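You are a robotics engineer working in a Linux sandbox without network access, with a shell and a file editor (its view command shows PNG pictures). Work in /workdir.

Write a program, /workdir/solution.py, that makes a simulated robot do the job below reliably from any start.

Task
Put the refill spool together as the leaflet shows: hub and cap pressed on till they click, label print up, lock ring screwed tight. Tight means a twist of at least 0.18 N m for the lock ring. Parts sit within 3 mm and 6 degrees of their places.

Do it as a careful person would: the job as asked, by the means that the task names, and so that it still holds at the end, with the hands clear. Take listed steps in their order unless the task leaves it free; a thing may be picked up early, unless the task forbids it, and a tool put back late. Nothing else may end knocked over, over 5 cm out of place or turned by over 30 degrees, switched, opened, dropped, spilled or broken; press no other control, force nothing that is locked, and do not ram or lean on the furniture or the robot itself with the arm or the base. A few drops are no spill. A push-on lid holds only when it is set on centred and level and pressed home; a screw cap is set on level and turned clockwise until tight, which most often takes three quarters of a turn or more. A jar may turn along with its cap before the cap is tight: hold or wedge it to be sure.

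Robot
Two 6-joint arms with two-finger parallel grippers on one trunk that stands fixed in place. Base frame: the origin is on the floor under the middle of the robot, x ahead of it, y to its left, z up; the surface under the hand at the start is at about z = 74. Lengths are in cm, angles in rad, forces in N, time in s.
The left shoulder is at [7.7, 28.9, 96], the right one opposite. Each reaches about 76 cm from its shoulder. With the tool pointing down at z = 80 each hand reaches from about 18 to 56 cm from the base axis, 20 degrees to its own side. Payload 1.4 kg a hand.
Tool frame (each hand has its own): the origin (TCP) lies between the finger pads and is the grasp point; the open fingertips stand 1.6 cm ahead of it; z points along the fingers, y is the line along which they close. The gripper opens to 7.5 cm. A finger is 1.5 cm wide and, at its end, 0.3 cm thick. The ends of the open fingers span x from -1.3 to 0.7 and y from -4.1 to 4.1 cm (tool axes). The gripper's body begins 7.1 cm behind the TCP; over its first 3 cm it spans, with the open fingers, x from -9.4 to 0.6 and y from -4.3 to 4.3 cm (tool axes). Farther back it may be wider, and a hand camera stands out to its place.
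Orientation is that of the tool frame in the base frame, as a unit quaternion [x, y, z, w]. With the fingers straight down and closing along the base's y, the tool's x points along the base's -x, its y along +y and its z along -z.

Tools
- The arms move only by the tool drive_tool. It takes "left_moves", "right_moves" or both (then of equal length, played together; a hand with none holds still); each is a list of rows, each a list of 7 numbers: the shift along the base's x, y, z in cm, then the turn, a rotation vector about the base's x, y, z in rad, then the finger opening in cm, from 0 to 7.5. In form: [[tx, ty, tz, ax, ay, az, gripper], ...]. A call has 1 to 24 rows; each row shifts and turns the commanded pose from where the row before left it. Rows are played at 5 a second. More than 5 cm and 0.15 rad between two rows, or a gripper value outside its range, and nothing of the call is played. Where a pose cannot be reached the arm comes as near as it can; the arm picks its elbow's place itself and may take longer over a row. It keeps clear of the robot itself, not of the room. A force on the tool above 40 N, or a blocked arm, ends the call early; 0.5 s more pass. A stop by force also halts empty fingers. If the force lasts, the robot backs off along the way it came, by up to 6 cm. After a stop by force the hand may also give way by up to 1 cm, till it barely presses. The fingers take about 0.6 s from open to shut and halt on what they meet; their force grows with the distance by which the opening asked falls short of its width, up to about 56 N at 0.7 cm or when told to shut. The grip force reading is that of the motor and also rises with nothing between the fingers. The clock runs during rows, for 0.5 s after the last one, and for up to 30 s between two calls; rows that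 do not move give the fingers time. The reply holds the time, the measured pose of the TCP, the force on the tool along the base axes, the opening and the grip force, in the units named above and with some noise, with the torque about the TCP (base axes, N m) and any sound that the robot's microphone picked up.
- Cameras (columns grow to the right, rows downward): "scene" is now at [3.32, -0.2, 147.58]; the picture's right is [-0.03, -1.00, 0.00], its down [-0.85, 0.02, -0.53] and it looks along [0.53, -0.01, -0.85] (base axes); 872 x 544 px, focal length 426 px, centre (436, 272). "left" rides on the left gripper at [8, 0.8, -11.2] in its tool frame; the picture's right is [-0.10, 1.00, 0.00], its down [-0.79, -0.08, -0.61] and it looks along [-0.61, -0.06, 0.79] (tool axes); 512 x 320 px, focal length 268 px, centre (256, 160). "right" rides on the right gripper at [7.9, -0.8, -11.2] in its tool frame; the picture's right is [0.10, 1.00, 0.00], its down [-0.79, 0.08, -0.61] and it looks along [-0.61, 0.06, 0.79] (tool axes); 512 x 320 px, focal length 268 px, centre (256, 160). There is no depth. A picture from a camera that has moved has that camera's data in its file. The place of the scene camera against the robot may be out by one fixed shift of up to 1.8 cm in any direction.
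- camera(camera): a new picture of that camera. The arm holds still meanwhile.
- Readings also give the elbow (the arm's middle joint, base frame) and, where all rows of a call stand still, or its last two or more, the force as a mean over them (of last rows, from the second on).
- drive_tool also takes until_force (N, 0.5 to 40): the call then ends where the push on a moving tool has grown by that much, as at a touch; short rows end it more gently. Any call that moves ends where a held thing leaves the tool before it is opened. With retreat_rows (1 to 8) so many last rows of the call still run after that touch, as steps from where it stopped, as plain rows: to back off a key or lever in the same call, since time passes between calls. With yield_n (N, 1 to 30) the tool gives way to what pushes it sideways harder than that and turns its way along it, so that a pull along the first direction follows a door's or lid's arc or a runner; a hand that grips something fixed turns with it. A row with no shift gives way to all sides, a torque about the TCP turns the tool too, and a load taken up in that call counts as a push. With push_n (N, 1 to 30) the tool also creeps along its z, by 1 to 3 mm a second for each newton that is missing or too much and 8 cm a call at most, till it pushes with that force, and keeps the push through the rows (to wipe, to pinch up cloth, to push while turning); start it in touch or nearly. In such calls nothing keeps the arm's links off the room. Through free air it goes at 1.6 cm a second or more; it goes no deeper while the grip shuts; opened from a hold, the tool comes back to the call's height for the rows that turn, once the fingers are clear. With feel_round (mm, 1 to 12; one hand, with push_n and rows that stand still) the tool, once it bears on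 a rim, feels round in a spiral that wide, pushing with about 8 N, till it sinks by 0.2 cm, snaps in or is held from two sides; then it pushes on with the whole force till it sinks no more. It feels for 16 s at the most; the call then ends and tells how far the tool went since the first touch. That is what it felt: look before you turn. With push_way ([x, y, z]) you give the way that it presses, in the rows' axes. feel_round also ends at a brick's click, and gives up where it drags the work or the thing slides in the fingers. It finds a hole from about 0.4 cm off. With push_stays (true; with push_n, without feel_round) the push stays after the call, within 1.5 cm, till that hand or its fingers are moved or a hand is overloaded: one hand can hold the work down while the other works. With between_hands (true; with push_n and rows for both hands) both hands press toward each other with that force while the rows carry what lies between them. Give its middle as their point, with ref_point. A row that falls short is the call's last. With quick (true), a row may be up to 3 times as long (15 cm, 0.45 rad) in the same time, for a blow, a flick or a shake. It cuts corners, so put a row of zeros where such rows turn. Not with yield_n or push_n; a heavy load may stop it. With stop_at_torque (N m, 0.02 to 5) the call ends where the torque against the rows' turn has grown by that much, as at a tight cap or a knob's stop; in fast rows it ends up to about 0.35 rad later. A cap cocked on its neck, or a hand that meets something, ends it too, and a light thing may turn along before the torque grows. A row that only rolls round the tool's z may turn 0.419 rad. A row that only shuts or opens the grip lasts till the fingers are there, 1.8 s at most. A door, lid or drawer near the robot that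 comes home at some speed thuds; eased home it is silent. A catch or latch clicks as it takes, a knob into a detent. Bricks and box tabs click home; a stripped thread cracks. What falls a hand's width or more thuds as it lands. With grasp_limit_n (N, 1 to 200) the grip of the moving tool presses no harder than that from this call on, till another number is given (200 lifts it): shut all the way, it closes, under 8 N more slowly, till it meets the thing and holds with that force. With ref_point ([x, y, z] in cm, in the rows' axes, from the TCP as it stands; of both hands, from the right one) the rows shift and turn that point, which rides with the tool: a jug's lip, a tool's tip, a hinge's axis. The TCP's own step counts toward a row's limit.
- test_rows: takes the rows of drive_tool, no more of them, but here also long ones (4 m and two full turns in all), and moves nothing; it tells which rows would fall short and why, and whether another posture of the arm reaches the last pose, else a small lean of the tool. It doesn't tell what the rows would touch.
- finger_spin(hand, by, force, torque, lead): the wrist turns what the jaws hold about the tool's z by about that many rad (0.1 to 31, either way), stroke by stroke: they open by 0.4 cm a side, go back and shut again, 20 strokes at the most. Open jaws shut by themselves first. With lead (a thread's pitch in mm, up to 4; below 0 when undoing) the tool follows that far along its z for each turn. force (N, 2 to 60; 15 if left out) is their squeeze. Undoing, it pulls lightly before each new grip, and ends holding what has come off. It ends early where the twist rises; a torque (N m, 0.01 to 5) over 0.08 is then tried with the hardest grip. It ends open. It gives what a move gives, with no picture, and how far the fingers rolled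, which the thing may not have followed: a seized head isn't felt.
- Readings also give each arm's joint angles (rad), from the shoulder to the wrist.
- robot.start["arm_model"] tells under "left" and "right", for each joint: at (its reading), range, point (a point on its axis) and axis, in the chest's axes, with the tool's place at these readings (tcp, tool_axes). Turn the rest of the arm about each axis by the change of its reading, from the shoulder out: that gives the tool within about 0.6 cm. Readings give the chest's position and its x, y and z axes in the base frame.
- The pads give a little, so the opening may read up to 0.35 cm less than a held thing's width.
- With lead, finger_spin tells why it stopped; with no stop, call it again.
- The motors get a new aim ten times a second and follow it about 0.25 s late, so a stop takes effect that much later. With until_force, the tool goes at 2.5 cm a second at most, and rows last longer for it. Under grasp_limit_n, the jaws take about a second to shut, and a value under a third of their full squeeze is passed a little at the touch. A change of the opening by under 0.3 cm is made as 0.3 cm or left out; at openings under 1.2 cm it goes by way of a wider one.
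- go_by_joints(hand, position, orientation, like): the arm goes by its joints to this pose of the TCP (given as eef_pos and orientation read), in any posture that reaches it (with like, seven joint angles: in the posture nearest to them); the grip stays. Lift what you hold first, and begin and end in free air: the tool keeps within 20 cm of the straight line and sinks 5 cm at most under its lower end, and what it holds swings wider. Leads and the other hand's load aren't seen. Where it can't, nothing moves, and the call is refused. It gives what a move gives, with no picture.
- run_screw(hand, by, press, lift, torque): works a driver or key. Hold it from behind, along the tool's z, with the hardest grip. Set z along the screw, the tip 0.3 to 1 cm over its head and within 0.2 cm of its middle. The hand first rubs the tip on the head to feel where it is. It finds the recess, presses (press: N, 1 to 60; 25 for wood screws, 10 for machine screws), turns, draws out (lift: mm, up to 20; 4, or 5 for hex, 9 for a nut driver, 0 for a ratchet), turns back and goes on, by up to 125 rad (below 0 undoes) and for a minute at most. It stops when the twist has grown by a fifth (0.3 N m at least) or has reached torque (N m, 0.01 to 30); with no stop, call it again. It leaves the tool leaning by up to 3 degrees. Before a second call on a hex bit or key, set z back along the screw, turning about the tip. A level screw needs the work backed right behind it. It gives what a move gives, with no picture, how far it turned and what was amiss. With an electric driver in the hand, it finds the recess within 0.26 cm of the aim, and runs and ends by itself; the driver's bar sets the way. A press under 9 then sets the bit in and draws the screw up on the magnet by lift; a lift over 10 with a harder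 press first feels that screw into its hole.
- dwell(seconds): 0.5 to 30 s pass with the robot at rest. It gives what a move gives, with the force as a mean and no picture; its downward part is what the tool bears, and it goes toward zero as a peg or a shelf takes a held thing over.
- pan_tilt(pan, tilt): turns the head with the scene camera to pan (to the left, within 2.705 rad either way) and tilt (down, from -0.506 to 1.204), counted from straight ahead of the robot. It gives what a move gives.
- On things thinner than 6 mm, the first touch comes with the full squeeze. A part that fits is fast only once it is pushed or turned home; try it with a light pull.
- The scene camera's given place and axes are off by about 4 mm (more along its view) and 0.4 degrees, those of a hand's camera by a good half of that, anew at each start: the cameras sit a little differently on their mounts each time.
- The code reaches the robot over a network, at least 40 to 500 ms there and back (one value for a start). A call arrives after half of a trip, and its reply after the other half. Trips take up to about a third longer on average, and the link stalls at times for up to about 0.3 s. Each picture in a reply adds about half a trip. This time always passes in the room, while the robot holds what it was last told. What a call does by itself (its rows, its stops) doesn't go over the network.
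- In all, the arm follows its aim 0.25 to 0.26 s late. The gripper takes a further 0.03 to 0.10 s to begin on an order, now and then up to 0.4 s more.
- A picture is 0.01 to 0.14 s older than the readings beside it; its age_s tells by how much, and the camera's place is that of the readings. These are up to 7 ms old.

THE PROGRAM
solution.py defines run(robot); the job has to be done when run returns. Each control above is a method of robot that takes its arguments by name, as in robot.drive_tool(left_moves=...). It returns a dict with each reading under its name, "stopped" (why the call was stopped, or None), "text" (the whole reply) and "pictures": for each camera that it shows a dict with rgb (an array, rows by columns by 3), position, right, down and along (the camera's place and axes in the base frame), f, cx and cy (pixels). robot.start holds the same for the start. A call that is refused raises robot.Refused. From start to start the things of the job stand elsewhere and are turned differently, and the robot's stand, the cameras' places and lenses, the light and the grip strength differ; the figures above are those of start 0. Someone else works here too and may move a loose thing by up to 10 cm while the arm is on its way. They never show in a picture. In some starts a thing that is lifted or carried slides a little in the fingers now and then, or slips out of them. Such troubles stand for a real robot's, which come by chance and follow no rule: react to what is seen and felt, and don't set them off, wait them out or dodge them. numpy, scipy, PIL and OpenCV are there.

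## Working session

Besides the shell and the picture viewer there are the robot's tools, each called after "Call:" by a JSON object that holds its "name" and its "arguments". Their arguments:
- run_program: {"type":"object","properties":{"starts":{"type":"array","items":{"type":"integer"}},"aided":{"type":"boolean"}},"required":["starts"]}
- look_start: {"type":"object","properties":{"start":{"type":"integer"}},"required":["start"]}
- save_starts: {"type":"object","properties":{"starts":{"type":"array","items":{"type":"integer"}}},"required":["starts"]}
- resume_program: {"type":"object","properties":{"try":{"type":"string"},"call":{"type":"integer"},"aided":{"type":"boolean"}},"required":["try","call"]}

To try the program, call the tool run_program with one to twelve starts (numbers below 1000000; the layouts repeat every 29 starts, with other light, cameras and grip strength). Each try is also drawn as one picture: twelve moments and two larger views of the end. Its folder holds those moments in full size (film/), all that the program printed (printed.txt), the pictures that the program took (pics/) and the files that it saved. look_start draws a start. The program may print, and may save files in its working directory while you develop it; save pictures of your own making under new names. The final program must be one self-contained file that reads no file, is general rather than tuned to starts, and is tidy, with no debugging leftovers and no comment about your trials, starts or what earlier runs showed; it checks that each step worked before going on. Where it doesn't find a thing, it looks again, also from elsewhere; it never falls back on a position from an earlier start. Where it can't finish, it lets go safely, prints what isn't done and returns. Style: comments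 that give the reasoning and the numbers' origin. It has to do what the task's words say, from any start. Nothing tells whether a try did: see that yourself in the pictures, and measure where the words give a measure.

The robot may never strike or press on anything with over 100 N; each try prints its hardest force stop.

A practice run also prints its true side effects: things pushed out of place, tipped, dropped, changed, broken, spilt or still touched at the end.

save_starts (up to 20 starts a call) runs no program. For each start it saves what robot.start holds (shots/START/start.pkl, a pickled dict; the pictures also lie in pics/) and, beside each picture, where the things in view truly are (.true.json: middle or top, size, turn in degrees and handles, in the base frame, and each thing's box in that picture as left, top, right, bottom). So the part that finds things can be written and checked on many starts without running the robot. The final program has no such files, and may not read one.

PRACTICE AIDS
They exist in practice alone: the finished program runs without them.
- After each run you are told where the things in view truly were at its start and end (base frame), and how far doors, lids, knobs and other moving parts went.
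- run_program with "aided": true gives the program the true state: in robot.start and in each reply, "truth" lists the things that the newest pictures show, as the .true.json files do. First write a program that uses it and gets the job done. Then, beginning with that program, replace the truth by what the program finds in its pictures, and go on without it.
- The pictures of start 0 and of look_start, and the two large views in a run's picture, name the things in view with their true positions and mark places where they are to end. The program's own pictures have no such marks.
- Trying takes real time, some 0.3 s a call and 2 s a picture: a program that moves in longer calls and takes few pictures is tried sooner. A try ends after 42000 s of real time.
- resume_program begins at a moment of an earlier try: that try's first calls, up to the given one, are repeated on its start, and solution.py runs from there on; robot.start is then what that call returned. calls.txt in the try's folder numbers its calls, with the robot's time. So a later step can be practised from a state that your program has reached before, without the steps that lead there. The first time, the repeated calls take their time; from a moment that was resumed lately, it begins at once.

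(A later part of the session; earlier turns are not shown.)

```bash
cd /workdir && cat src/30_vision.py
```

```text
# ---------------------------------------------------------------------------
# Seeing. Colour only says where to search, as glare and colour cast shift it;
# a place comes from laying the part's outline on the picture's edges.
# ---------------------------------------------------------------------------

def colour_mask(hsv, colour):
    hue, sat, val = np.moveaxis(hsv, -1, 0)

    def hues(low, high):
        return (hue - low) % 360 < high - low
    rules = {
        "red": lambda: hues(-20, 13) & (sat > .25),
        "orange": lambda: hues(3, 42) & ((sat > .58) | (val > 225) & (sat > .12)),
        "yellow": lambda: hues(40, 68) & ((sat > .55) | (val > 235) & (sat > .3)),
        "blue": lambda: hues(200, 245) & (sat > .35),
        "white": lambda: (sat < .22) & (val > 140),
        "grey": lambda: (sat < .22) | hues(190, 260) & (sat < .35) | (val < 25),
        "dark": lambda: ((sat < .24) | hues(190, 260) & (sat < .4) | (val < 25)) & (val < 150),
        "green": lambda: hues(85, 185) & (sat > .1),
        "wood": lambda: hues(20, 56) & (sat > .14) & (sat < .58) & (val > 50)}
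    return rules[colour]().astype(np.float32)


def sample(image, pixels):
    """Values of the image at pixels[..., 2]; zero outside it."""
    flat = np.clip(pixels, -1e4, 1e4).astype(np.float32).reshape(len(pixels), -1, 2)
    out = [cv2.remap(image, x[..., 0], x[..., 1], cv2.INTER_LINEAR)
           for x in np.split(flat, range(30000, len(flat), 30000))]
    return np.concatenate(out).reshape(pixels.shape[:-1] + image.shape[2:])


def camera_pose(picture):
    u, _, v = np.linalg.svd(np.c_[picture["right"], picture["down"], picture["along"]])
    return Pose(picture["position"], u @ v)


class View:
    """A picture, its camera, and what is known to stand in the way in it."""

    def __init__(self, picture, pose):
        self.pose, self.f = pose, picture["f"]
        self.centre = np.array([picture["cx"], picture["cy"]]) - .5
        self.rgb = picture["rgb"].astype(np.float32)
        self.hsv = cv2.cvtColor(cv2.GaussianBlur(self.rgb, (0, 0), .7), cv2.COLOR_RGB2HSV)
        self.free = np.ones(self.rgb.shape[:2], np.float32)
        self.free[:2] = self.free[-2:] = self.free[:, :2] = self.free[:, -2:] = 0
        self.masks = {}
        self.solids = []            # (part, pose) of things that may hide others
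        self.riders = []            # (part, height over the thing that is sought)
        self.built_in = []          # parts of which little may show
        # The way of the edge at each pixel, as a doubled angle so that light
        # to dark and dark to light count alike. Slopes under 3 levels a pixel
        # are grain.
        smooth = cv2.GaussianBlur(self.rgb, (0, 0), .8)
        gx, gy = (cv2.Sobel(smooth, -1, *d, scale=1 / 8) for d in ((1, 0), (0, 1)))
        xx, xy, yy = dot(gx, gx), dot(gx, gy), dot(gy, gy)
        self.grain = np.dstack([xx - yy, 2 * xy]) / (xx + yy + 9)[..., None]

    def project(self, points):
        c = (points - self.pose.p) @ self.pose.R
        return self.f * c[..., :2] / np.maximum(c[..., 2:], .1) + self.centre

    def mask_out(self, corners):
        """Leave the convex body with these corners out of account."""
        hull = cv2.convexHull(np.clip(self.project(corners), -3e3, 3e3).astype(np.int32))
        cv2.fillConvexPoly(self.free, hull, 0)
        cv2.polylines(self.free, [hull], True, 0, 3)

    def in_sight(self, points, part, place):
        seen = np.ones(len(points), bool)
        for other, pose in self.solids + [(p, place.raised(h)) for p, h in self.riders]:
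            if other is not part:
                seen &= ~other.hides(pose.inv(points), pose.inv(self.pose.p))
        return seen

    def normals(self, at, along):
        t = unit(self.project(at + .01 * along) - self.project(at))
        return np.c_[t[:, 1], -t[:, 0]]

    def outline(self, part, pose, windows=True):
        """Visible edge points (base frame) and their normals in the picture."""
        at, along, out = part.edges(pose.inv(self.pose.p), windows)
        seen = self.in_sight(pose(at + .08 * out), part, pose)
        return pose(at[seen]), self.normals(pose(at[seen]), along[seen] @ pose.R.T)

    def agreement(self, grain, points, normals):
        """Mean match of the picture's edges, for each row of points."""
        pixels = self.project(points)
        way = np.c_[normals[:, 0] ** 2 - normals[:, 1] ** 2, 2 * normals[:, 0] * normals[:, 1]]
        free = sample(self.free, pixels)
        return ((dot(sample(grain, pixels), way) * free).sum(1)
                / np.maximum(free.sum(1), .3 * len(normals) + 1))

    def share(self, mask, points):
        """The share of each row of points that has the mask's colour."""
        pixels = self.project(points)
        free = sample(self.free, pixels)
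        return (sample(mask, pixels) * free).sum(1) / np.maximum(free.sum(1), 3)

    def find_edges(self, pixels, normals, reach):
        """The best edge within reach (px) along each normal, and its weight."""
        s = np.arange(-reach - 1, reach + 1.01, .5)
        line = pixels[:, None] + s[:, None] * normals[:, None]
        across = np.c_[-normals[:, 1], normals[:, 0]][:, None]
        colours = sum(sample(self.rgb, line + k * across) for k in (-1, 0, 1)) / 3
        step = np.linalg.norm(colours[:, 3:] - colours[:, :-3], axis=-1)
        s = (s[3:] + s[:-3])[1:-1] / 2
        before, peak, after = step[:, :-2], step[:, 1:-1], step[:, 2:]
        merit = peak * (peak >= before) * (peak >= after) * np.exp(-.5 * (s / reach) ** 2)
        best = np.arange(len(pixels)), merit.argmax(1)
        bend = np.minimum(before - 2 * peak + after, -1e-6)[best]
        shift = s[best[1]] + np.clip(.25 * (before - after)[best] / bend, -.25, .25)
        weight = np.minimum(peak[best] / 25, 1) * (merit[best] > 3)
        return pixels + shift[:, None] * normals, weight * (sample(self.free, line).min(1) > .99)

    def fit(self, outline, guess, spread, reaches, start):
        """The pose that lays outline(pose) on the edges.

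        spread is how far the guess may be off: three shifts (cm) along the
        base's axes and three turns (rad) about its own."""
        prior, pose = np.diag(1 / np.square(spread)), start
        prior[3:, 3:] = guess.R @ prior[3:, 3:] @ guess.R.T
        for reach in reaches:
            at, normals = outline(pose)
            if len(at) < 8:
                break
            edge, weight = self.find_edges(self.project(at), normals, reach)
            own = pose.inv(at)
            for _ in range(4):
                at = pose(own)
                c = (at - self.pose.p) @ self.pose.R
                miss = dot(edge - self.project(at), normals)
                slope = np.c_[normals, -dot(normals, c[:, :2]) / c[:, 2]] * self.f / c[:, 2:]
                slope = slope @ self.pose.R.T
                J = np.c_[slope, np.cross(at - pose.p, slope)]
                # An edge is good to about 0.7 px; far misses are other edges.
                w = weight / (1 + (miss / max(.7, reach / 4)) ** 2) ** 2 / .7 ** 2
                info = J.T @ (J * w[:, None]) + prior
                back = np.r_[guess.p - pose.p, rotvec(guess.R @ pose.R.T)]
                d = np.linalg.solve(info, J.T @ (w * miss) + prior @ back)
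                pose = Pose(pose.p + d[:3], turn(d[3:]) @ pose.R)
        return pose

    def refine(self, part, guess, spread, reaches=(6, 4, 2.5, 2, 2), quick=False):
        """The best fit near a guess. Rims lie close together in a picture and
        a fit may lock on the wrong one, so it is begun from several places."""
        ray, best = unit(guess.p - self.pose.p), Sighting(guess, 0.)
        spread = [*spread[:5], spread[5] if part.windows else .002]     # no spin shows
        for deep, high in ((0, 0), (-1, 0), (1, 0), (0, -.5), (0, .5), (-1.5, .5), (1.5, -.5)):
            start = guess.moved((ray * deep + UP * high) * spread[2])
            pose = self.fit(lambda p: self.outline(part, p), guess, spread, reaches, start)
            best = better(best, Sighting(pose, self.score(part, pose)))
            if quick or best.score > .9:
                break
        return best

    def score(self, part, pose):
        """From 0 to 1: how well edges and colour bear out the part there."""
        at, normals = self.outline(part, pose)
        face = pose(part.surface(pose.inv(self.pose.p)))
        face = face[self.in_sight(face, part, pose)]
        if len(at) < 8 or len(face) < 2:
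            return 0.
        colour = self.share(self.coloured(part.colour), face[None])[0]
        # A short arc is found almost anywhere, so a loose part has to show more.
        shown = 1 if part in self.built_in else len(at) / len(part.edges(pose.inv(self.pose.p))[0])
        return float(self.agreement(self.grain, at[None], normals)[0] * self.contained(part, pose)
                     * min(1, .35 + 1.3 * colour) * min(1, shown / .6))

    def contained(self, part, pose):
        """Nothing else is red or yellow, so that colour just outside the outline
        tells of a false fit, such as one on the cartridge's grooves."""
        if part.colour not in ("red", "yellow"):
            return 1.
        r, z = part.section.T[..., None]
        points = pose(polar(r, np.arange(24) * np.pi / 12, z).reshape(-1, 3))
        hull = cv2.convexHull(self.project(points).astype(np.float32))[:, 0]
        seam = (hull + 3 * unit(hull - hull.mean(0)))[None]
        spill = (sample(self.coloured(part.colour), seam) * sample(self.free, seam)).mean()
        return max(1 - 1.5 * spill, .3)

    def coloured(self, colour):
        if colour not in self.masks:
            self.masks[colour] = colour_mask(self.hsv, colour)
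        return self.masks[colour]

    def search(self, part, around, reach, spread, accept=lambda pose: True, quick=False):
        """The best sighting of the part within reach (x, y) of a pose."""
        step = .35
        grid = np.stack(np.meshgrid(*(np.arange(-r, r + .01, step) for r in np.ones(2) * reach),
                                    0), -1).reshape(-1, 3)
        mask = self.coloured(part.colour)
        blur = .6 * step * self.f / np.linalg.norm(around.p - self.pose.p)
        grain = cv2.GaussianBlur(self.grain, (0, 0), max(blur, .8))
        merit = np.zeros(len(grid))
        # The outline changes little within a tile of 6 cm.
        tiles, tile_of = np.unique(np.round(grid / 6), axis=0, return_inverse=True)
        for k in range(len(tiles)):
            rows = np.flatnonzero(tile_of.ravel() == k)
            middle = grid[rows].mean(0)
            pose, shifts = around.moved(middle), (grid[rows] - middle)[:, None]
            face = pose(part.surface(pose.inv(self.pose.p)))
            face = face[self.in_sight(face, part, pose)]
            colour = self.share(mask, face + shifts) if len(face) else np.zeros(len(rows))
            likely = colour > .2
            if likely.any():
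                at, normals = self.outline(part, pose, windows=False)
                if len(at) >= 8:
                    edges = self.agreement(grain, at + shifts[likely], normals)
                    merit[rows[likely]] = edges * np.minimum(1, colour[likely] / .7)
        best = Sighting(around, 0.)
        for _ in range(2 if quick else 4):
            k = merit.argmax()
            if merit[k] <= 0 or best.score > .8:
                break
            merit[np.linalg.norm(grid - grid[k], axis=1) < .9] = 0
            pose = around.moved(grid[k])
            if part.windows:
                pose = max((pose.spun(a) for a in np.arange(0, SECTOR, .07)),
                           key=lambda p: self.window_match(part, p, grain))
            if accept(pose):
                best = better(best, self.refine(part, pose, spread, (9, 6, 4, 2.5, 2, 2), quick))
            else:
                merit[np.linalg.norm(grid - grid[k], axis=1) < part.radius] = 0
        return best

    def likeliest(self, part, poses, shifts):
        """Of these poses, each with each shift, the one nearest to the edges."""
        grain, options = cv2.GaussianBlur(self.grain, (0, 0), 2), [(-1, poses[0])]
        for pose in poses:
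            at, normals = self.outline(part, pose)
            if len(at) >= 8:
                match = self.agreement(grain, at + shifts[:, None], normals)
                pose = pose.moved(shifts[match.argmax()])
                options.append((match.max() * self.contained(part, pose), pose))
        return max(options, key=lambda option: option[0])[1]

    def window_match(self, part, pose, grain):
        """Windows are told by their colour and by their edges."""
        at, normals = self.outline(part, pose)
        mask = self.coloured(part.colour)
        a = np.arange(6) * SECTOR
        spokes, holes = self.share(mask, pose(polar(4.9, np.array([a + SECTOR / 2, a]), PLATE)))
        return self.agreement(grain, at[None], normals)[0] + .1 * (spokes - holes)


Sighting = namedtuple("Sighting", "pose score")


def better(old, new, by=0.):
    return new if new.score > old.score + by else old


# The fingers in the tool frame, from their outline in the hand cameras: height
# along z, thickness behind the pad, and the pad's rear edge along x.
FINGER_FRONT = .67
FINGER_Z = np.array([1.4, .8, 0., -1.5, -3., -4.5, -5.5])
FINGER_THICK = np.array([.19, .32, .44, .72, 1.35, 1.96, 2.35])
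FINGER_REAR = np.array([-.5, -1.12, -1.76, -2.74, -3.72, -4.7, -5.4])
NIB = np.array([0, 0, 1.6])         # the middle between the fingers' ends


def finger_edges(opening, z):
    """For each finger: its outer front edge and its pad's rear edge."""
    thick, rear = (np.interp(-z, -FINGER_Z, v) for v in (FINGER_THICK, FINGER_REAR))
    return [(np.c_[FINGER_FRONT + 0 * z, s * (opening / 2 + thick), z],
             np.c_[rear, s * opening / 2 + 0 * z, z]) for s in (-1, 1)]


def mask_gripper(view, tool, opening):
    for low, high in ((1.45, -1.5), (-1.5, -5.5), (-5.5, -7.5)):
        for front, rear in finger_edges(opening, np.array([low, high])):
            pad = np.c_[front[:, 0], rear[:, 1:]]
            view.mask_out(tool(np.r_[front, rear, pad]))
    view.mask_out(tool([(x, y, z) for x in (.7, -9) for y in (-6.2, 6.2) for z in (-5.8, -9)]))


def finger_outline(view, tool, opening):
    z = np.arange(1.2, -5, -.15)
    at, ahead = (tool(np.concatenate(sum(finger_edges(opening, z + d), ()))) for d in (0, .02))
    return at, view.normals(at, unit(ahead - at))


def find_fingers(view, tool, opening):
    """How far the fingers seem from their place (tool axes), and the match."""
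    def match(pose, shifts, grain):
        at, normals = finger_outline(view, pose, opening)
        return view.agreement(grain, at + shifts[:, None], normals)
    grid = np.array(list(product(np.arange(-1.05, 1.06, .15), repeat=3)))
    rough = tool.moved(grid[match(tool, grid, cv2.GaussianBlur(view.grain, (0, 0), 1.5)).argmax()])
    pose = view.fit(lambda p: finger_outline(view, p, opening), tool, [.4] * 3 + [.004] * 3,
                    (5, 3, 2, 2), rough)
    return tool.inv(pose.p), match(pose, np.zeros((1, 3)), view.grain)[0]
```

```bash
cd /workdir && cat src/40_arm.py
```

```text
# ---------------------------------------------------------------------------
# The arms.
# ---------------------------------------------------------------------------

class Setback(Exception):
    """A step went otherwise than planned; it may be tried again."""


class Ear:
    """Keeps track of the snap fits by their sounds."""

    def __init__(self):
        self.owed = 0       # clicks of hub and cap that have yet to be heard

    def note(self, reply):
        for sound in re.findall("snap|pop", reply.get("heard") or ""):
            self.owed = self.owed + 1 if sound == "pop" else max(self.owed - 1, 0)


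class Chain:
    """An arm's kinematics, from the robot's arm model."""

    def __init__(self, model, chest):
        self.used = [k for k, a in enumerate(model["axis"]) if np.linalg.norm(a) > .5]
        self.at, self.limits, points, axes = (
            np.array(model[key], float)[self.used] for key in ("at", "range", "point", "axis"))
        self.points, self.axes = chest(points), unit(axes) @ chest.R.T
        self.limits += [.08, -.08]
        self.limits[2, 0] = .5      # with a straighter elbow the readings are centimetres off
        u, _, v = np.linalg.svd(np.transpose(model["tool_axes"]))
        self.tool = chest @ Pose(model["tcp"], u @ v)

    def forward(self, q):
        """The tool's pose and the Jacobian."""
        R, t, points, axes = np.eye(3), np.zeros(3), [], []
        for axis, point, change in zip(self.axes, self.points, q - self.at):
            points.append(R @ point + t)
            axes.append(R @ axis)
            r = cv2.Rodrigues(axis * change)[0]
            t, R = t + R @ (point - r @ point), R @ r
        tool = Pose(t, R) @ self.tool
        return tool, np.c_[np.cross(axes, tool.p - points), axes].T

    def inverse(self, pose, q):
        """Joint angles for the pose, clear of their limits, or None."""
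        weight = np.array([1, 1, 1, 20, 20, 20.])
        for _ in range(25):
            tool, J = self.forward(q)
            miss = np.r_[pose.p - tool.p, cv2.Rodrigues(pose.R @ tool.R.T)[0].ravel()] * weight
            if abs(miss).max() < .02:
                return q
            J = J * weight[:, None]
            d = np.linalg.solve(J.T @ J + .3 * np.eye(6), J.T @ miss)
            q = np.clip(q + d * min(1, .6 / abs(d).max()), *self.limits.T)
        return None


def tool_axes(yaw, tilt=0.):
    """Fingers down, leaning by tilt toward yaw; they close level, across it."""
    return turn(UP * yaw) @ turn([0, -tilt, 0]) @ np.diag([-1., 1, -1])


def hand_points(opening):
    """Points over the fingers, the gripper's body and its camera."""
    fingers = sum(finger_edges(opening, np.array([NIB[2], .8, 0, -1.5, -3, -5])), ())
    body = [(x, y, -7.1) for x in np.linspace(-9.4, .6, 6) for y in np.linspace(-4.3, 4.3, 5)]
    camera = [(x, y, z) for x, z in ((6, -9), (8.5, -8.5), (10.5, -10), (11, -12))
              for y in (-3, -1, 1, 3)]
    return np.concatenate([*fingers, body, camera])


OPEN_HAND = hand_points(7.5)


def sunk(pose):
    """How deep the open hand dips into the room that the robot keeps clear
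    round its own trunk, which is 17.5 cm ahead and 88 cm high."""
    x, _, z = pose(OPEN_HAND).T
    return 88 - z[x < 17.5].min(initial=88)


# Friction keeps each joint so far (rad) behind its command, either way.
PLAY = np.array([3, 16, 7, 6, 4, 5]) / 1000


class Arm:
    def __init__(self, robot, side, ear):
        self.robot, self.side, self.ear = robot, side, ear
        start = robot.start
        chest = Pose(start["chest position"], np.transpose(start["chest axes"]))
        self.chain = Chain(start["arm_model"][side], chest)
        # The joints' zeros are off by a degree or two each, which turns the
        # hand from its reading; flanges seen lying level tell by how much.
        self.zeros, self.zeros_cov = np.zeros(6), np.eye(6) * .03 ** 2
        self.shift = np.zeros(3)    # from its readings to the scene camera's frame
        self.mounts, self.offsets = [], []      # the camera's place on the hand
        self.note(start)
        self.grip = 7.5             # the opening last asked for
        self.lag = np.zeros(6)      # where each joint stands within its play
        self.view(start["pictures"][side])

    def note(self, reply):
        def value(name):
            return np.array(reply[f"{self.side}_{name}"], float)
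        self.read = Pose(value("eef_pos"), Rotation.from_quat(value("orientation")).as_matrix())
        self.q = value("joint angles")[self.chain.used]
        self.opening, self.force = float(value("opening")), value("wrist_force")
        self.reply = reply

    def skew(self, q):
        return turn(self.chain.forward(q)[1][3:] @ self.zeros)

    @property
    def tool(self):
        return Pose(self.read.p + self.shift, self.skew(self.q) @ self.read.R)

    @property
    def base(self):
        return self.chain.points[0] + self.shift

    def bearing(self, point):
        return np.arctan2(*(point - self.base)[1::-1])

    def span(self, pose):
        return np.linalg.norm((pose.p - self.base)[:2])

    def joints_for(self, pose, margin=.5):
        """Joint angles for a pose that is margin (cm) short of the reach."""
        bearing = self.bearing(pose.p)
        roll = wrap(np.arctan2(pose.R[1, 1], pose.R[0, 1]) - np.pi / 2 - bearing)
        if self.span(pose) > 72 or abs(roll) > 2.2 or sunk(pose) > .01:
            return None
        mirror = np.sign(self.base[1])      # the two arms count their turns oppositely
        q = np.array([-mirror * bearing, .7, 1.3, 1., 1.57, mirror * roll])
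        pose = Pose(pose.p - self.shift, self.skew(q).T @ pose.R)
        q = self.chain.inverse(pose.moved(heading(bearing) * margin), q)
        return None if q is None else self.chain.inverse(pose, q)

    def in_reach(self, pose):
        """The nearest pose that the arm can take: over the trunk, with fingers
        that lean toward the shoulder stood upright, and then drawn in."""
        near, away = pose, heading(self.bearing(pose.p))
        for _ in range(18):
            near = near.moved(UP * sunk(near))
            if self.joints_for(near, .1) is not None:
                return near
            if near.axis @ away < -.05:
                near = Pose(near.p, turn(.08 * np.cross(near.axis, away)) @ near.R)
            else:
                near = near.moved(-away)
        return pose

    def drive(self, rows, **options):
        rows = [[*map(float, row), float(self.grip)] for row in rows]
        for k in range(0, len(rows), 24):
            self.note(self.robot.drive_tool(**{self.side + "_moves": rows[k:k + 24]}, **options))
            self.ear.note(self.reply)
            if self.reply["stopped"]:
                break
        return self.reply["stopped"]

    def move(self, *poses, step=4.):
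        """Go through the poses in straight lines."""
        at, rows, before = self.tool, [], self.q
        skew = self.skew(self.q)
        for pose in poses:
            row = np.r_[pose.p - at.p, skew.T @ rotvec(pose.R @ at.R.T)]
            n = int(max(np.linalg.norm(row[:3]) / step, np.linalg.norm(row[3:]) / .13)) + 1
            rows += [row / n] * n
            at = pose
        # A joint that turns back first has to cross its play; asking for that
        # at once keeps the tool on its line.
        J = self.chain.forward(self.q)[1]
        asked = np.linalg.lstsq(J, np.sum(rows, 0), rcond=1e-3)[0]
        extra = (PLAY * np.sign(asked) - self.lag) * np.clip(abs(asked) / .012 - .5, 0, .8)
        stopped = self.drive([J @ extra] * int(abs(extra).max() > .001) + rows)
        went = self.q - before
        self.lag = np.where(abs(went) > .02, PLAY * np.sign(went),
                            np.clip(self.lag + extra + asked - went, -PLAY, PLAY))
        if stopped:
            raise Setback(f"the {self.side} arm was stopped: {stopped}")

    def miss(self, pose):
        tool = self.tool
        return np.linalg.norm(pose.p - tool.p), np.linalg.norm(rotvec(pose.R @ tool.R.T))

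    def settle(self, pose):
        """The soft joints stop short, so the rest is asked for again. Sticking
        joints overshoot a small step, hence only a share of that."""
        for _ in range(5):
            far, turned = self.miss(pose)
            if far < .3 and turned < .025:
                break
            self.move(between(self.tool, pose, .7 if far < .6 else 1))

    def rise(self, height, step=2.):
        """Straight up until the TCP is at least so high."""
        goal = self.in_reach(Pose(np.r_[self.tool.p[:2], height], self.tool.R))
        for _ in range(4):
            if self.tool.p[2] < height - .4:
                self.move(goal, step=step)

    def nudge(self, goal, drop, point):
        """A small step down that steers a point of the tool frame toward the
        vertical it has at the goal. The elbow moves in jumps of 3 mm at the
        hand, so it rests, and the wrist makes up for it by a slight lean."""
        tool = self.tool
        J = self.chain.forward(self.q)[1][:, [0, 1, 3, 4, 5]]
        effect = np.r_[J[:3] + np.cross(J[3:].T, tool.R @ point).T, 4 * J[3:]]
        wanted = np.r_[.7 * (goal(point) - tool(point))[:2], -drop, 2 * rotvec(goal.R @ tool.R.T)]
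        step = J @ np.linalg.lstsq(effect, wanted, rcond=None)[0]
        self.move(Pose(tool.p + step[:3], turn(step[3:]) @ tool.R), step=1.)

    def line_up(self, goal, within=.1, point=NIB):
        """Down through free air till the point is on its place at the goal."""
        if np.linalg.norm((goal(point) - self.tool(point))[:2]) > .45:
            self.settle(Pose(np.r_[goal.p[:2], max(self.tool.p[2], goal.p[2])], goal.R))
        for _ in range(10):
            gap = goal(point) - self.tool(point)
            if np.linalg.norm(gap[:2]) < within and gap[2] > -.2 or self.force[2] > 6:
                break
            self.nudge(goal, np.clip(-gap[2], 0, .4), point)

    def descend(self, goal, step=.5, push=4., point=NIB):
        """Straight down to the goal or to a touch; tells how far is left."""
        free = np.clip(self.force[2], -1, 1)
        for _ in range(20):
            left = (self.tool(point) - goal(point))[2]
            if left < .15 or self.force[2] - free > push:
                break
            self.nudge(goal, left / np.ceil(left / step), point)
        return left

    def push(self, force, rows=np.zeros((8, 6)), way=-UP, **options):
        """Press that way, however the hand leans, through the rows."""
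        return self.drive(rows, push_n=force, push_way=unit(way).tolist(), **options)

    def roll(self, by, rate):
        """Rows that turn the hand clockwise about its own axis."""
        count = int(np.ceil(by / rate))
        return [np.r_[0, 0, 0, self.read.axis * by / count]] * count

    def ease(self, to=2.5):
        """Take back a command that lies deep under what the tool rests on."""
        for _ in range(8):
            if self.force[2] < to:
                break
            # The arm gives by about 1 cm for 5 N.
            rise = min(self.force[2] / 7, 4)
            self.drive([np.r_[UP * rise / 3, 0, 0, 0]] * 3)

    def travel(self, pose, height, step=4.):
        """Up to the height, across, and down to the pose."""
        goal = self.joints_for(pose, 0)
        if goal is None:
            raise Setback("the place is out of reach")
        self.rise(height)
        a = self.tool.p
        b = self.in_reach(Pose(np.r_[pose.p[:2], max(pose.p[2], height)], pose.R))
        # Halfway the hand is turned as the joints would turn it, so that the
        # wrist does not take the short way round through its stop.
        middle = self.skew(self.q) @ self.chain.forward((self.q + goal) / 2)[0].R
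        self.move(Pose((a + b.p) / 2, middle), b, step=step)
        self.move(pose, step=min(step, 2.5))

    def set_grip(self, opening, **options):
        self.grip = float(np.clip(opening, 0, 7.5))
        self.drive(np.zeros((2, 6)), **options)

    def view(self, picture=None):
        """A picture of the hand camera, placed where the camera truly is."""
        picture = picture or self.robot.camera(camera=self.side)["pictures"][self.side]
        given = camera_pose(picture)
        empty = self.opening > 7.3 and len(self.mounts) < 9
        if empty:
            mount = self.read.inv @ given
            self.mounts.append(np.r_[mount.p, rotvec(mount.R)])
        mount = np.median(self.mounts, 0)
        mount = Pose(mount[:3], turn(mount[3:]))
        self.read = given @ mount.inv       # the arm creeps on after its reading
        tool = self.tool
        view = View(picture, tool @ mount)
        # The camera sits some millimetres off its given place; the fingers
        # show by how much.
        if empty:
            offset, match = find_fingers(view, tool, self.opening)
            self.offsets += [offset] * int(match > .6)
        if self.offsets:
            view.pose = view.pose.moved(-tool.R @ np.median(self.offsets, 0))
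        mask_gripper(view, tool, self.opening)
        return view

    def learn(self, rows, misses, noise):
        """A Kalman step for the joints' zeros: rows @ change = misses."""
        P = self.zeros_cov
        gain = P @ rows.T @ np.linalg.inv(rows @ P @ rows.T + noise ** 2 * np.eye(len(rows)))
        self.zeros, self.zeros_cov = self.zeros + gain @ misses, P - gain @ rows @ P

    def learn_level(self, axis):
        """This axis, as the camera has it, is truly upright."""
        self.learn(self.chain.forward(self.q)[1][3:5], np.cross(axis, UP)[:2], .005)

    def learn_heading(self, q0, lever0, q1, lever1, gap):
        """A thing at rest seemed to shift by gap between two sightings; the
        levers run from the TCP to it."""
        rows = [np.cross(self.chain.forward(q)[1][3:].T, lever).T
                for q, lever in ((q0, lever0), (q1, lever1))]
        self.learn((rows[1] - rows[0])[:2], -gap[:2], .1)
```

```bash
cd /workdir && sed -n 1,290p src/50_job.py
```

```text
# ---------------------------------------------------------------------------
# The job.
# ---------------------------------------------------------------------------

TABLE = 74.
STAND = 2.2         # the flange tray's stands, the highest thing of the trays
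HIGH = 88.          # the TCP of an empty hand passes over everything so high
SEEN = .45          # the least score that counts as a sighting
TILTS = -.63, .7    # leaning farther, the gripper's body or camera nears the table

# How each part is held: how far off its axis, its width there, the height of
# the fingertips over its underside, the opening beforehand, the squeeze (N),
# and whether the fingertips feel their way down to what lies under them.
Hold = namedtuple("Hold", "offset width tip opening squeeze feel")
HOLDS = {
    LOWER: Hold(0, 3.86, PLATE, 6., 200, True),
    HUB: Hold(0, 5., 1.8, 7.5, 200, False),
    REFILL: Hold(4.3, 3.75, 2.4, 5.5, 200, False),
    UPPER: Hold(4.55, 4.9, 0, 6.1, 200, True),
    LABEL: Hold(3.15, 2.1, 0, 3.3, 20, True),
    RING: Hold(0, 5.48, .8, 6.8, 200, False),
    CARTRIDGE: Hold(0, 2.9, 3.2, 5., 20, False),
    CAP: Hold(0, 3.76, 1.1, 6., 200, False)}

# The height of each part's underside in the finished spool.
SEATS = {LOWER: 0, HUB: .4, REFILL: .4, UPPER: 4.2, LABEL: 4.6, RING: 4.8, CARTRIDGE: .4, CAP: 5.4}

# The table within reach is mapped in cells, at half a tray's height.
CELL = .5
MAP = np.dstack(np.broadcast_arrays(
    *np.meshgrid(np.arange(20, 74, CELL), np.arange(-62, 62, CELL)), TABLE + .6))


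def grasp(part, pose, yaw, tilt, side):
    """The tool's pose that takes the part, closing square to its axis."""
    hold, R = HOLDS[part], tool_axes(yaw, tilt)
    R = swing(R[:, 1], R[:, 1] - pose.axis * (R[:, 1] @ pose.axis)) @ R
    if tumbled(pose):       # the fingertips reach past its axis
        nib = pose.raised(hold.tip).p + .7 * R[:, 2]
    else:                   # a finger's end is 1.1 cm wide, so one corner may hang lower
        nib = pose.raised(hold.tip + .55 * abs(R[:, 0] @ pose.axis)).p + side * hold.offset * R[:, 1]
    return Pose(nib - R @ NIB, R)


def table_map(view, colour):
    """Which places of the table have the colour."""
    found = (sample(view.coloured(colour), view.project(MAP)) > .5).astype(np.uint8)
    return cv2.morphologyEx(found, cv2.MORPH_CLOSE, np.ones((3, 3)))


def level(pose):
    return Pose(pose.p, swing(pose.axis, UP) @ pose.R)


def apart(a, b):
    return float(np.linalg.norm((a.p - b.p)[:2]))


def tumbled(pose):
    return pose.axis[2] < .5


def resting(part, place, R):
    """The part, turned as R, with its middle over the place and its lowest point on it."""
    pose = Pose(place - R[:, 2] * [1, 1, 0] * part.height / 2, R)
    return pose.moved(UP * (place[2] - part.extent(pose)[0]))


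def postures(part):
    """How a part may lie, and by how much it may lean from that: upright,
    propped on something, on its side, upside down."""
    ways = np.pi / 2 + np.arange(12) * np.pi / 6
    found = [(0, 0), *product((.3, .65), ways[::2])]
    if part is CARTRIDGE:       # its two ends are alike
        found += product([np.pi / 2], ways[:6])
    elif part.radius < 3:
        found += [*product([np.pi / 2], ways), (np.pi, 0)]
    return [(np.eye(3), .01)] + [(turn(np.cross(UP, heading(way)) * lean), .15) for lean, way in found]


def likelier(old, new):
    """The better sighting. To lean a part needs a prop, so that takes a clear lead."""
    def merit(seen):
        return seen.score - .06 * (.15 < abs(seen.pose.axis[2]) < .998)
    return new if merit(new) > merit(old) + .02 else old


class Job:
    def __init__(self, robot):
        self.robot, self.ear = robot, Ear()
        self.arms = [Arm(robot, side, self.ear) for side in ("left", "right")]
        self.arm = self.arms[0]         # the one at work; the other is parked
        self.where = {}                 # each part's pose as last seen
        self.fitted = []                # the parts of the spool so far
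        self.strayed = set()            # parts that may lie anyhow, after a mishap
        self.unconfirmed = {}           # sightings that no hand camera has borne out
        self.held = None                # the part in the hand
        self.in_hand = Pose()           # its pose in the tool frame
        self.tried = []                 # (part, yaw) of the grasps so far
        self.table = None               # the scene camera's latest view
        self.rims = np.zeros((0, 2))    # points along the trays' rims

    # -- Finding things ------------------------------------------------------

    def park(self, arm):
        """Off to its side, where it hides nothing from the scene camera."""
        side = np.sign(arm.base[1])
        spot = Pose([25, 50 * side, 98], tool_axes(.8 * side))
        if arm.miss(spot)[0] > 4:
            arm.travel(spot, HIGH + 5)

    def use(self, arm):
        if arm is not self.arm:
            self.park(self.arm)
            self.arm = arm

    def seek(self, view, part, centre, reach):
        """Search for a loose part as it is laid out, then as it may have fallen."""
        def plausible(pose):
            # From afar a flange's spokes can pass for the grey hub.
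            if part is HUB and UPPER in self.where and view is self.table:
                return apart(pose, self.where[UPPER]) > UPPER.radius
            # Only the lower flange is closed in the middle.
            if part is UPPER and LOWER in self.where:
                return apart(pose, self.where[LOWER]) > 3.5 or pose.p[2] > TABLE + 3
            middle = pose(polar(.8, np.arange(8.), PLATE))[None]
            closed = view.share(view.coloured("dark"), middle)[0] > .5
            return not part.windows or closed == (part is LOWER)

        # Table and tray floors are 0.4 cm apart, which one search covers.
        floors = [(np.r_[centre[:2], TABLE + height], reach) for height in (.2, STAND)]
        floors = floors[::-1] if part in (UPPER, LABEL) else floors
        if self.fitted:
            floors.append((self.where[self.widest].raised(self.widest.height).p, 7))
        best = Sighting(Pose(centre), 0.)
        for (R, lean), (place, far) in product(postures(part), floors):
            best = likelier(best, view.search(part, resting(part, place, R), far,
                                              [1, 1, .3, lean, lean, .3], plausible, lean > .1))
            if best.score > (.55 if part not in self.strayed else .8 if part.radius > 3 else .95):
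                break
            self.strayed.add(part)
        # The cartridge is easier to stand up by the end that is nearer to the robot.
        if part is CARTRIDGE and tumbled(best.pose) and best.pose.axis[0] > 0:
            return Sighting(best.pose @ Pose(UP * part.height, turn([np.pi, 0, 0])), best.score)
        return best

    def survey(self, parts):
        """Find the spool, the trays and these parts roughly, by the scene camera."""
        for arm in self.arms:
            self.park(arm)
        picture = self.robot.camera(camera="scene")["pictures"]["scene"]
        view = self.table = View(picture, camera_pose(picture))
        if self.fitted:
            self.spot_spool(view)
        for part in parts:
            self.where.pop(part, None)
            seen = self.seek(view, part, MAP.mean((0, 1)), (26, 60))
            log('survey', part, seen)
            # The leaflet's drawings look like the parts. A sighting that has
            # led nowhere once is not followed again.
            doubted = self.unconfirmed.get(part) if part in self.strayed else None
            if seen.score > SEEN and not (doubted and apart(seen.pose, doubted) < 2):
                self.where[part] = self.unconfirmed[part] = seen.pose
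        trays, _ = cv2.findContours(table_map(view, "green"), cv2.RETR_EXTERNAL,
                                    cv2.CHAIN_APPROX_NONE)
        edges = np.zeros(MAP.shape[:2], np.uint8)
        cv2.polylines(edges, [np.int32(cv2.boxPoints(cv2.minAreaRect(tray)).round())
                              for tray in trays if cv2.contourArea(tray) > 600], True, 1)
        self.rims = MAP[edges > 0][:, :2]

    def hunt(self, part):
        """Search the table with the hand cameras for what the scene camera misses."""
        for arm, bearing, far in product(self.arms, (-.9, -.3, .3, .9), (22, 38)):
            self.use(arm)
            over = np.r_[(arm.base + far * heading(bearing))[:2], HIGH + 4]
            arm.travel(Pose(over, tool_axes(bearing, .2)), HIGH)
            seen = self.seek(self.view(), part, over + 9 * heading(bearing), 15)
            log('hunt', part, seen)
            if seen.score > .65:
                self.where[part] = seen.pose
                return
        raise Setback(f"the {part.name} is nowhere to be seen")

    def view(self, part=None):
        """A hand picture, with the load and the parts near this one as what may hide."""
        view = self.arm.view()
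        view.solids = [(other, pose) for other, pose in self.where.items()
                       if part and other is not self.held and apart(pose, self.where[part]) < 16]
        if self.held:
            self.check_load(view)
            view.solids.append((self.held, self.arm.tool @ self.in_hand))
        return view

    def spot(self, view, part, close=False):
        """Find a part near where it was; tells how far it has moved."""
        before, loose = self.where[part], part not in self.fitted
        # The cap is small enough to lean on a tray's rim.
        lean = .15 if loose and (part is CAP or angle(before.axis, UP) > .06) else .01
        spread = [1, 1, .4, lean, lean, .3]
        seen = view.refine(part, before, spread) if close else Sighting(before, 0.)
        for reach in (2, 12):
            if seen.score < .7:
                seen = better(seen, view.search(part, before, reach, spread))
        if loose and seen.score < (.6 if part not in self.strayed else .8 if close else .95):
            self.strayed.add(part)
            seen = likelier(seen, self.seek(view, part, before.p, 12))
        log('spot', part, seen)
        if seen.score < SEEN:
            raise Setback(f"the {part.name} is not in sight")
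        self.unconfirmed.pop(part, None)
        if part is LOWER and seen.score > .8 and lean < .1 and view is not self.table:
            self.arm.learn_level(seen.pose.axis)
        self.where[part] = seen.pose if angle(seen.pose.axis, UP) > .06 else level(seen.pose)
        return apart(seen.pose, before)

    def calibrate(self, arm):
        """Learn how the hand is turned, from the lower flange seen from two places."""
        self.use(arm)
        expected, last = np.r_[self.where[LOWER].p[:2], TABLE], None
        for side in (-1, 1, -1, 1):
            yaw = arm.bearing(self.where[LOWER].p)
            R = tool_axes(yaw, .35)
            offset = 5 * side * R[:, 1] - 9 * heading(yaw) + UP * 12
            arm.travel(arm.in_reach(Pose(self.where[LOWER].p + offset, R)), HIGH)
            seen = arm.view().search(LOWER, self.where[LOWER], 13, [1, 1, .8, .06, .06, .3])
            log('calib', LOWER, seen)
            if seen.score < .6:
                continue
            own = arm.tool.inv @ seen.pose
            arm.learn_level(seen.pose.axis)
            self.where[LOWER] = level(arm.tool @ own)
            if last:
                q, read, before = last
                levers = arm.skew(q) @ read.R @ before.p, arm.tool.R @ own.p
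                gap = arm.read.p + levers[1] - read.p - levers[0]
                if np.linalg.norm(gap[:2]) < 1.5:       # else it was moved meanwhile
                    arm.learn_heading(q, levers[0], arm.q, levers[1], gap)
                    gap = expected - (arm.tool @ own).p
                    arm.shift = arm.shift + (gap if np.linalg.norm(gap) < 3.5 else UP * gap[2])
                    self.where[LOWER] = level(arm.tool @ own)
                    log('zeros', np.degrees(rotvec(arm.skew(arm.q))), arm.shift)
                    return
            last = arm.q, arm.read, own
        raise Setback(f"the {arm.side} hand's camera does not find the lower flange")

    @property
    def widest(self):
        """The topmost wide part of the spool."""
        return [part for part in self.fitted if part.radius > 6][-1]

    def shift_spool(self, shift, but=None):
        for part in self.fitted:
            if part is not but:
                self.where[part] = self.where[part].moved(shift)

    def spot_spool(self, view, close=False):
        """Find the spool by its widest part, then by its hub's neck."""
        widest = self.widest
        before = self.where[widest]
        view.built_in = self.fitted
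        view.riders = [(part, self.where[part].p[2] - before.p[2]) for part in self.fitted
                       if SEATS[part] + part.height > SEATS[widest] + widest.height]
        moved = self.spot(view, widest, close)
        view.riders = []
        self.shift_spool(self.where[widest].p - before.p, but=widest)
        view.solids += [(part, self.where[part]) for part in self.fitted]
        if widest is not LOWER and CAP not in self.fitted and view is not self.table:
            # The wide parts have little more than a millimetre of play on the hub.
            middle = Pose(np.r_[self.where[widest].p[:2], self.where[HUB].p[2]])
            seen = view.refine(HUB, middle, [.15, .15, .03, .002, .002, .01], (4, 2.5, 2))
            log('neck', HUB, seen)
            trusted = seen.score > .6 and apart(seen.pose, middle) < .3
            self.where[HUB] = middle.moved((seen.pose.p - middle.p) * [1, 1, 0] * trusted)
        return moved

    def spot_through(self, view):
        """A wide load hides all of the spool but the neck, seen through its hole."""
        view.built_in = self.fitted
        view.solids += [(part, self.where[part]) for part in self.fitted]
        spread = [.4, .4, .15, .002, .002, .01]
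        shifts = np.array([(x, y, 0) for x, y in product(np.arange(-.6, .61, .1), repeat=2)])
        seen = better(view.refine(HUB, self.where[HUB], spread),
                      view.refine(HUB, view.likeliest(HUB, [self.where[HUB]], shifts), spread))
        log('through', HUB, seen, seen.pose.p - self.where[HUB].p)
        if seen.score > SEEN:
            self.shift_spool(seen.pose.p - self.where[HUB].p)

    def seat(self, part):
```

```bash
cd /workdir && sed -n 290,530p src/50_job.py
```

```text
    def seat(self, part):
        """The middle of the part's underside once it is fitted."""
        guide = HUB if HUB in self.fitted else LOWER
        return self.where[guide].p + UP * (SEATS[part] - SEATS[guide])

    def check_load(self, view):
        """See that the part is still in the hand, and how it sits there."""
        part, tool = self.held, self.arm.tool
        if self.arm.opening < HOLDS[part].width - .6:
            raise Setback(f"the {part.name} has slipped out of the fingers")
        spread = [.3, .3, .3, .04, .04, .04]
        seen = view.refine(part, tool @ self.in_hand, spread)
        if seen.score < .8:
            # It can only have slid along the pads, or turned between them.
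            turned = [tool @ Pose(NIB, turn([0, a, 0])) @ self.in_hand.moved(-NIB)
                      for a in np.arange(-.5, .51, .1)]
            slides = np.array(list(product(np.arange(-1.2, 1.21, .2), repeat=2))) @ tool.R.T[::2]
            seen = better(seen, view.refine(part, view.likeliest(part, turned, slides), spread), .05)
        log('load', part, seen, (tool.inv @ seen.pose).p - self.in_hand.p)
        if seen.score > SEEN:
            # Sightings are averaged, unless the part has slid.
            now = tool.inv @ seen.pose
            slid = (np.linalg.norm(now.p - self.in_hand.p) > .4
                    or angle(now.axis, self.in_hand.axis) > .05)
            self.in_hand = now if slid else between(self.in_hand, now, .6)

    # -- Planning ------------------------------------------------------------

    def headroom(self, points, skip=(), margin=.8):
        """How far the points clear the tops of the parts under them."""
        room = 9.
        for part, pose in self.where.items():
            over = np.linalg.norm((points - pose.p)[:, :2], axis=1) < part.radius + margin
            if part not in skip and over.any():
                room = min(room, points[over, 2].min() - part.extent(pose)[1])
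        return room

    def falls_short(self, arm):
        """An arm this far from the spool can only hand a part on."""
        return bool(self.fitted) and arm.span(self.where[LOWER]) > 50

    def nearer_arm(self, pose):
        return min(self.arms, key=lambda arm: arm.span(pose))

    def choose_grasp(self, part):
        """The arm, yaw, tilt and side that take the part most nearly upright, or None."""
        pose, hold, options = self.where[part], HOLDS[part], []
        # The last 5 cm of the reach take a lean that brings the camera near the table.
        tilts = [*np.linspace(*TILTS, 20), *(() if tumbled(pose) else (.77, .84, .91))]
        for arm in self.arms:
            bearing = arm.bearing(pose.p)
            yaws = bearing + np.arange(-1.75, 1.8, .25)
            for yaw, side in product(yaws, (-1, 1)[:1 + (hold.offset > 0)]):
                askew = abs(heading(yaw + np.pi / 2) @ pose.axis)
                if tumbled(pose) and askew > .2:
                    continue
                upright = grasp(part, pose, yaw, 0, side)
                cost = (.04 * abs(yaw - bearing) + .002 * arm.span(pose)
                        + self.falls_short(arm) + askew
                        + sum(.15 for p, y in self.tried if p is part and abs(wrap(yaw - y)) < .6))
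                # Fingers that reach low keep away from the trays' rims.
                tips = upright(NIB + np.outer([-.5, -.35, .35, .5], [0, hold.opening, 0]))
                if tips[0, 2] < TABLE + 1.6 and len(self.rims):
                    gap = np.linalg.norm(tips[:, None, :2] - self.rims, axis=-1).min()
                    cost += .3 * max(2.5 - gap, 0)
                square = np.arctan2(-pose.axis @ heading(yaw), pose.axis[2])
                options += [(cost + abs(wrap(tilt - square)), arm, yaw, tilt, side)
                            for tilt in tilts]
        # What the part itself rests on, or sits in, is no obstacle.
        skip = [part] + [other for other in self.fitted if apart(pose, self.where[other]) < 1.5
                         or other.extent(self.where[other])[1] < part.extent(pose)[0] + .5]
        for _, arm, *way in sorted(options, key=lambda option: option[0]):
            tool = grasp(part, pose, *way)
            if (self.headroom(tool(hand_points(hold.opening)), skip) > .3
                    and arm.joints_for(tool.moved(UP * 3)) is not None
                    and arm.joints_for(tool) is not None):
                return arm, *way
        return None

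    def safe_height(self, goal):
        """The lowest height of the TCP at which hand and load pass to the goal."""
        start, part = self.arm.tool, self.held
        points = hand_points(self.arm.opening)
        if part:
            rim = polar(np.array([[.5], [1]]) * part.radius, np.arange(24) * np.pi / 12, 0)
            points = np.r_[points, self.in_hand(rim.reshape(-1, 3))]
        room = 9.
        for share in np.linspace(0, 1, 15):
            tool = between(start, goal, share)
            placed = Pose(np.r_[tool.p[:2], TABLE], tool.R)(points)
            room = min(room, self.headroom(placed, [part], 2.), placed[:, 2].min() - TABLE - STAND)
        return TABLE - room + 2

    @property
    def slant(self):
        """How far the hand has to lean for its load to be upright."""
        return np.arctan2(-self.in_hand.axis[0], -self.in_hand.axis[2])

    def righted(self):
        """The load turned upright. Where the hand cannot lean so far, it is turned
        to within 0.35 rad of that, from where it settles, or else on its side."""
        slant = self.slant
        if abs(slant) < TILTS[1] + .05:
            return level(self.arm.tool @ self.in_hand)
        while abs(slant) > 1:
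            slant -= np.copysign(np.pi / 2, slant)
        return Pose(R=tool_axes(0, np.clip(slant, *TILTS))) @ self.in_hand

    def choose_set_down(self, place, rise, skip=(), spin=None):
        """A pose of the load at the place to which the arm can lower it, or None."""
        arm, now, options = self.arm, self.righted(), []
        points = hand_points(arm.opening + 1)
        turns = (np.arange(-np.pi, np.pi, .15) if spin is None
                 else spin - now.spin + np.arange(6) * SECTOR)
        for a in turns:
            pose = resting(self.held, place, turn(UP * a) @ now.R)
            tool = pose @ self.in_hand.inv
            q = arm.joints_for(tool, 1.5)
            if (q is not None and arm.joints_for(tool.moved(UP * rise)) is not None
                    and self.headroom(tool(points), [self.held, *skip]) > 1):
                strain = abs(q[5]) + .5 * abs(q[5] - arm.q[5]) + abs(q[4] - np.pi / 2)
                if tumbled(pose):       # with its top toward the arm it can be stood up
                    strain += 6 * pose.axis @ heading(arm.bearing(place))
                options.append((strain, pose))
        return min(options, key=lambda option: option[0], default=(0, None))[1]

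    def free_sites(self, part):
        """Places of bare table, the best first: within the upright reach (43 cm) of
        the arms that need it, and so far from the trunk that a hand can turn and lean."""
        def distance(point):
            return np.linalg.norm((MAP - point)[..., :2], axis=-1)
        free = table_map(self.table, "wood")
        for other in sorted(self.where, key=lambda other: other is not part):
            free[distance(self.where[other].p) < other.radius + 1] = other is part
        room = cv2.distanceTransform(np.pad(free, 1), cv2.DIST_L2, 5)[1:-1, 1:-1] * CELL - part.radius
        both = part is LOWER or self.falls_short(self.arm)
        far = np.max([distance(arm.base) for arm in self.arms if both or arm is self.arm], 0)
        merit = (np.minimum(room, 3) + .3 * np.minimum(room, 13 - part.radius)
                 - .5 * np.maximum(far - 43, 0) - np.maximum(33 - MAP[..., 0], 0))
        merit[room < .5] = -99
        while merit.max() > -20:
            site = np.r_[MAP.reshape(-1, 3)[merit.argmax(), :2], TABLE]
            yield site
            merit[distance(site) < 4] = -99

    # -- Taking and leaving --------------------------------------------------

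    def approach(self, part):
        """Bring the open hand just over the part; tells the pose that takes it."""
        hold = HOLDS[part]
        for aside in (0, .5, -.5, 1, -1):
            before, way = self.where[part], self.choose_grasp(part)
            # Where there seems to be no way, a nearer look may show one.
            arm = self.nearer_arm(before)
            arm, yaw, tilt, side = way or (arm, arm.bearing(before.p) + aside, .35, 1)
            self.use(arm)
            sight = grasp(part, before if way else Pose(before.p), yaw, np.clip(tilt, 0, .35), side)
            arm.travel(arm.in_reach(sight.moved(UP * 8 - 2.5 * heading(yaw))), HIGH)
            moved = self.spot(self.view(part), part)
            if not way or moved > 3 or angle(self.where[part].axis, before.axis) > .25:
                continue
            tool = grasp(part, self.where[part], yaw, tilt, side)
            if arm.joints_for(tool, 0) is None:
                continue
            # A last look from just over it, as it may have been moved meanwhile.
            over = part.extent(self.where[part])[1] - tool(NIB)[2] + .55 * abs(tool.R[2, 0]) + 1.3
            before, arm.grip = self.where[part], hold.opening
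            arm.move(arm.in_reach(tool.moved(UP * (over + .7))), step=2)
            arm.settle(arm.in_reach(tool.moved(UP * over)))
            if (self.spot(self.view(part), part, close=True) < .8
                    and angle(self.where[part].axis, before.axis) < .25):
                tool = grasp(part, self.where[part], yaw, tilt, side)
                arm.line_up(tool.moved(UP * (over - .8)), .15)
                self.tried.append((part, yaw))
                log('grasp', [yaw, tilt, side])
                return tool
        raise Setback(f"the {part.name} cannot be taken where it lies")

    def pick(self, part):
        if part not in self.where:
            self.hunt(part)
        self.take(part, self.approach(part))

    def take(self, part, goal):
        """Come down to the goal, shut on the part and lift it."""
        arm, hold = self.arm, HOLDS[part]
        if arm.descend(goal, .7) > (.7 if tumbled(self.where[part]) else .35):
            raise Setback(f"the fingers were stopped above the {part.name}")
        if hold.feel:
            arm.descend(goal.moved(-UP * 1.2), .3, 3.5)
        log('state', arm.tool.p - goal.p)
        # Shut gently first, so that the part slides to the middle unjammed.
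        arm.set_grip(0, grasp_limit_n=7)
        arm.set_grip(0, grasp_limit_n=hold.squeeze)
        log('shut')
        if abs(arm.opening - hold.width + .1) > .4:
            raise Setback(f"the fingers missed the {part.name}")
        self.held, self.in_hand = part, arm.tool.inv @ self.where[part]
        self.in_hand.p[1] = np.sign(self.in_hand.p[1]) * hold.offset
        arm.rise(arm.tool.p[2] + 2.5, 1.)
        self.view()

    def fetch(self, part):
        """Take a part so that it can be fitted. If it has fallen over, if only the
        far arm reaches it, or if a finger would meet the neck before a flat part
        is over it, it is first set down better."""
        for _ in range(4):
            self.pick(part)
            deep = part in (UPPER, LABEL) and self.in_hand.inv(NIB)[2] < -.6
            if abs(self.slant) < TILTS[1] + .05 and not self.falls_short(self.arm) and not deep:
                return
            log('aside', self.slant, deep)
            self.put_aside()
        raise Setback(f"there is no good hold on the {part.name}")

    def release(self, wider):
        """Open the fingers by so much and lift them clear."""
        arm, part = self.arm, self.held
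        arm.ease()
        pose = arm.tool @ self.in_hand
        self.where[part] = pose if tumbled(pose) else level(pose)
        arm.set_grip(HOLDS[part].width + wider)
        self.held = None
        arm.rise(arm.tool.p[2] + 3.5, 1.)
        arm.grip = 7.5

    def put_aside(self):
        """Set the load down on a free place of the table."""
        arm, part = self.arm, self.held
        poses = (self.choose_set_down(site, 4) for site in self.free_sites(part))
        pose = next(filter(None, poses), None)
        if not pose:
            raise Setback(f"there is no free place for the {part.name}")
        goal = pose @ self.in_hand.inv
        arm.travel(goal.moved(UP * 2.5), self.safe_height(goal), 2.5)
        self.view()
        arm.descend(goal.moved(-UP * 1.5))
        self.release(1.)
        self.spot(self.view(part), part, close=True)
```

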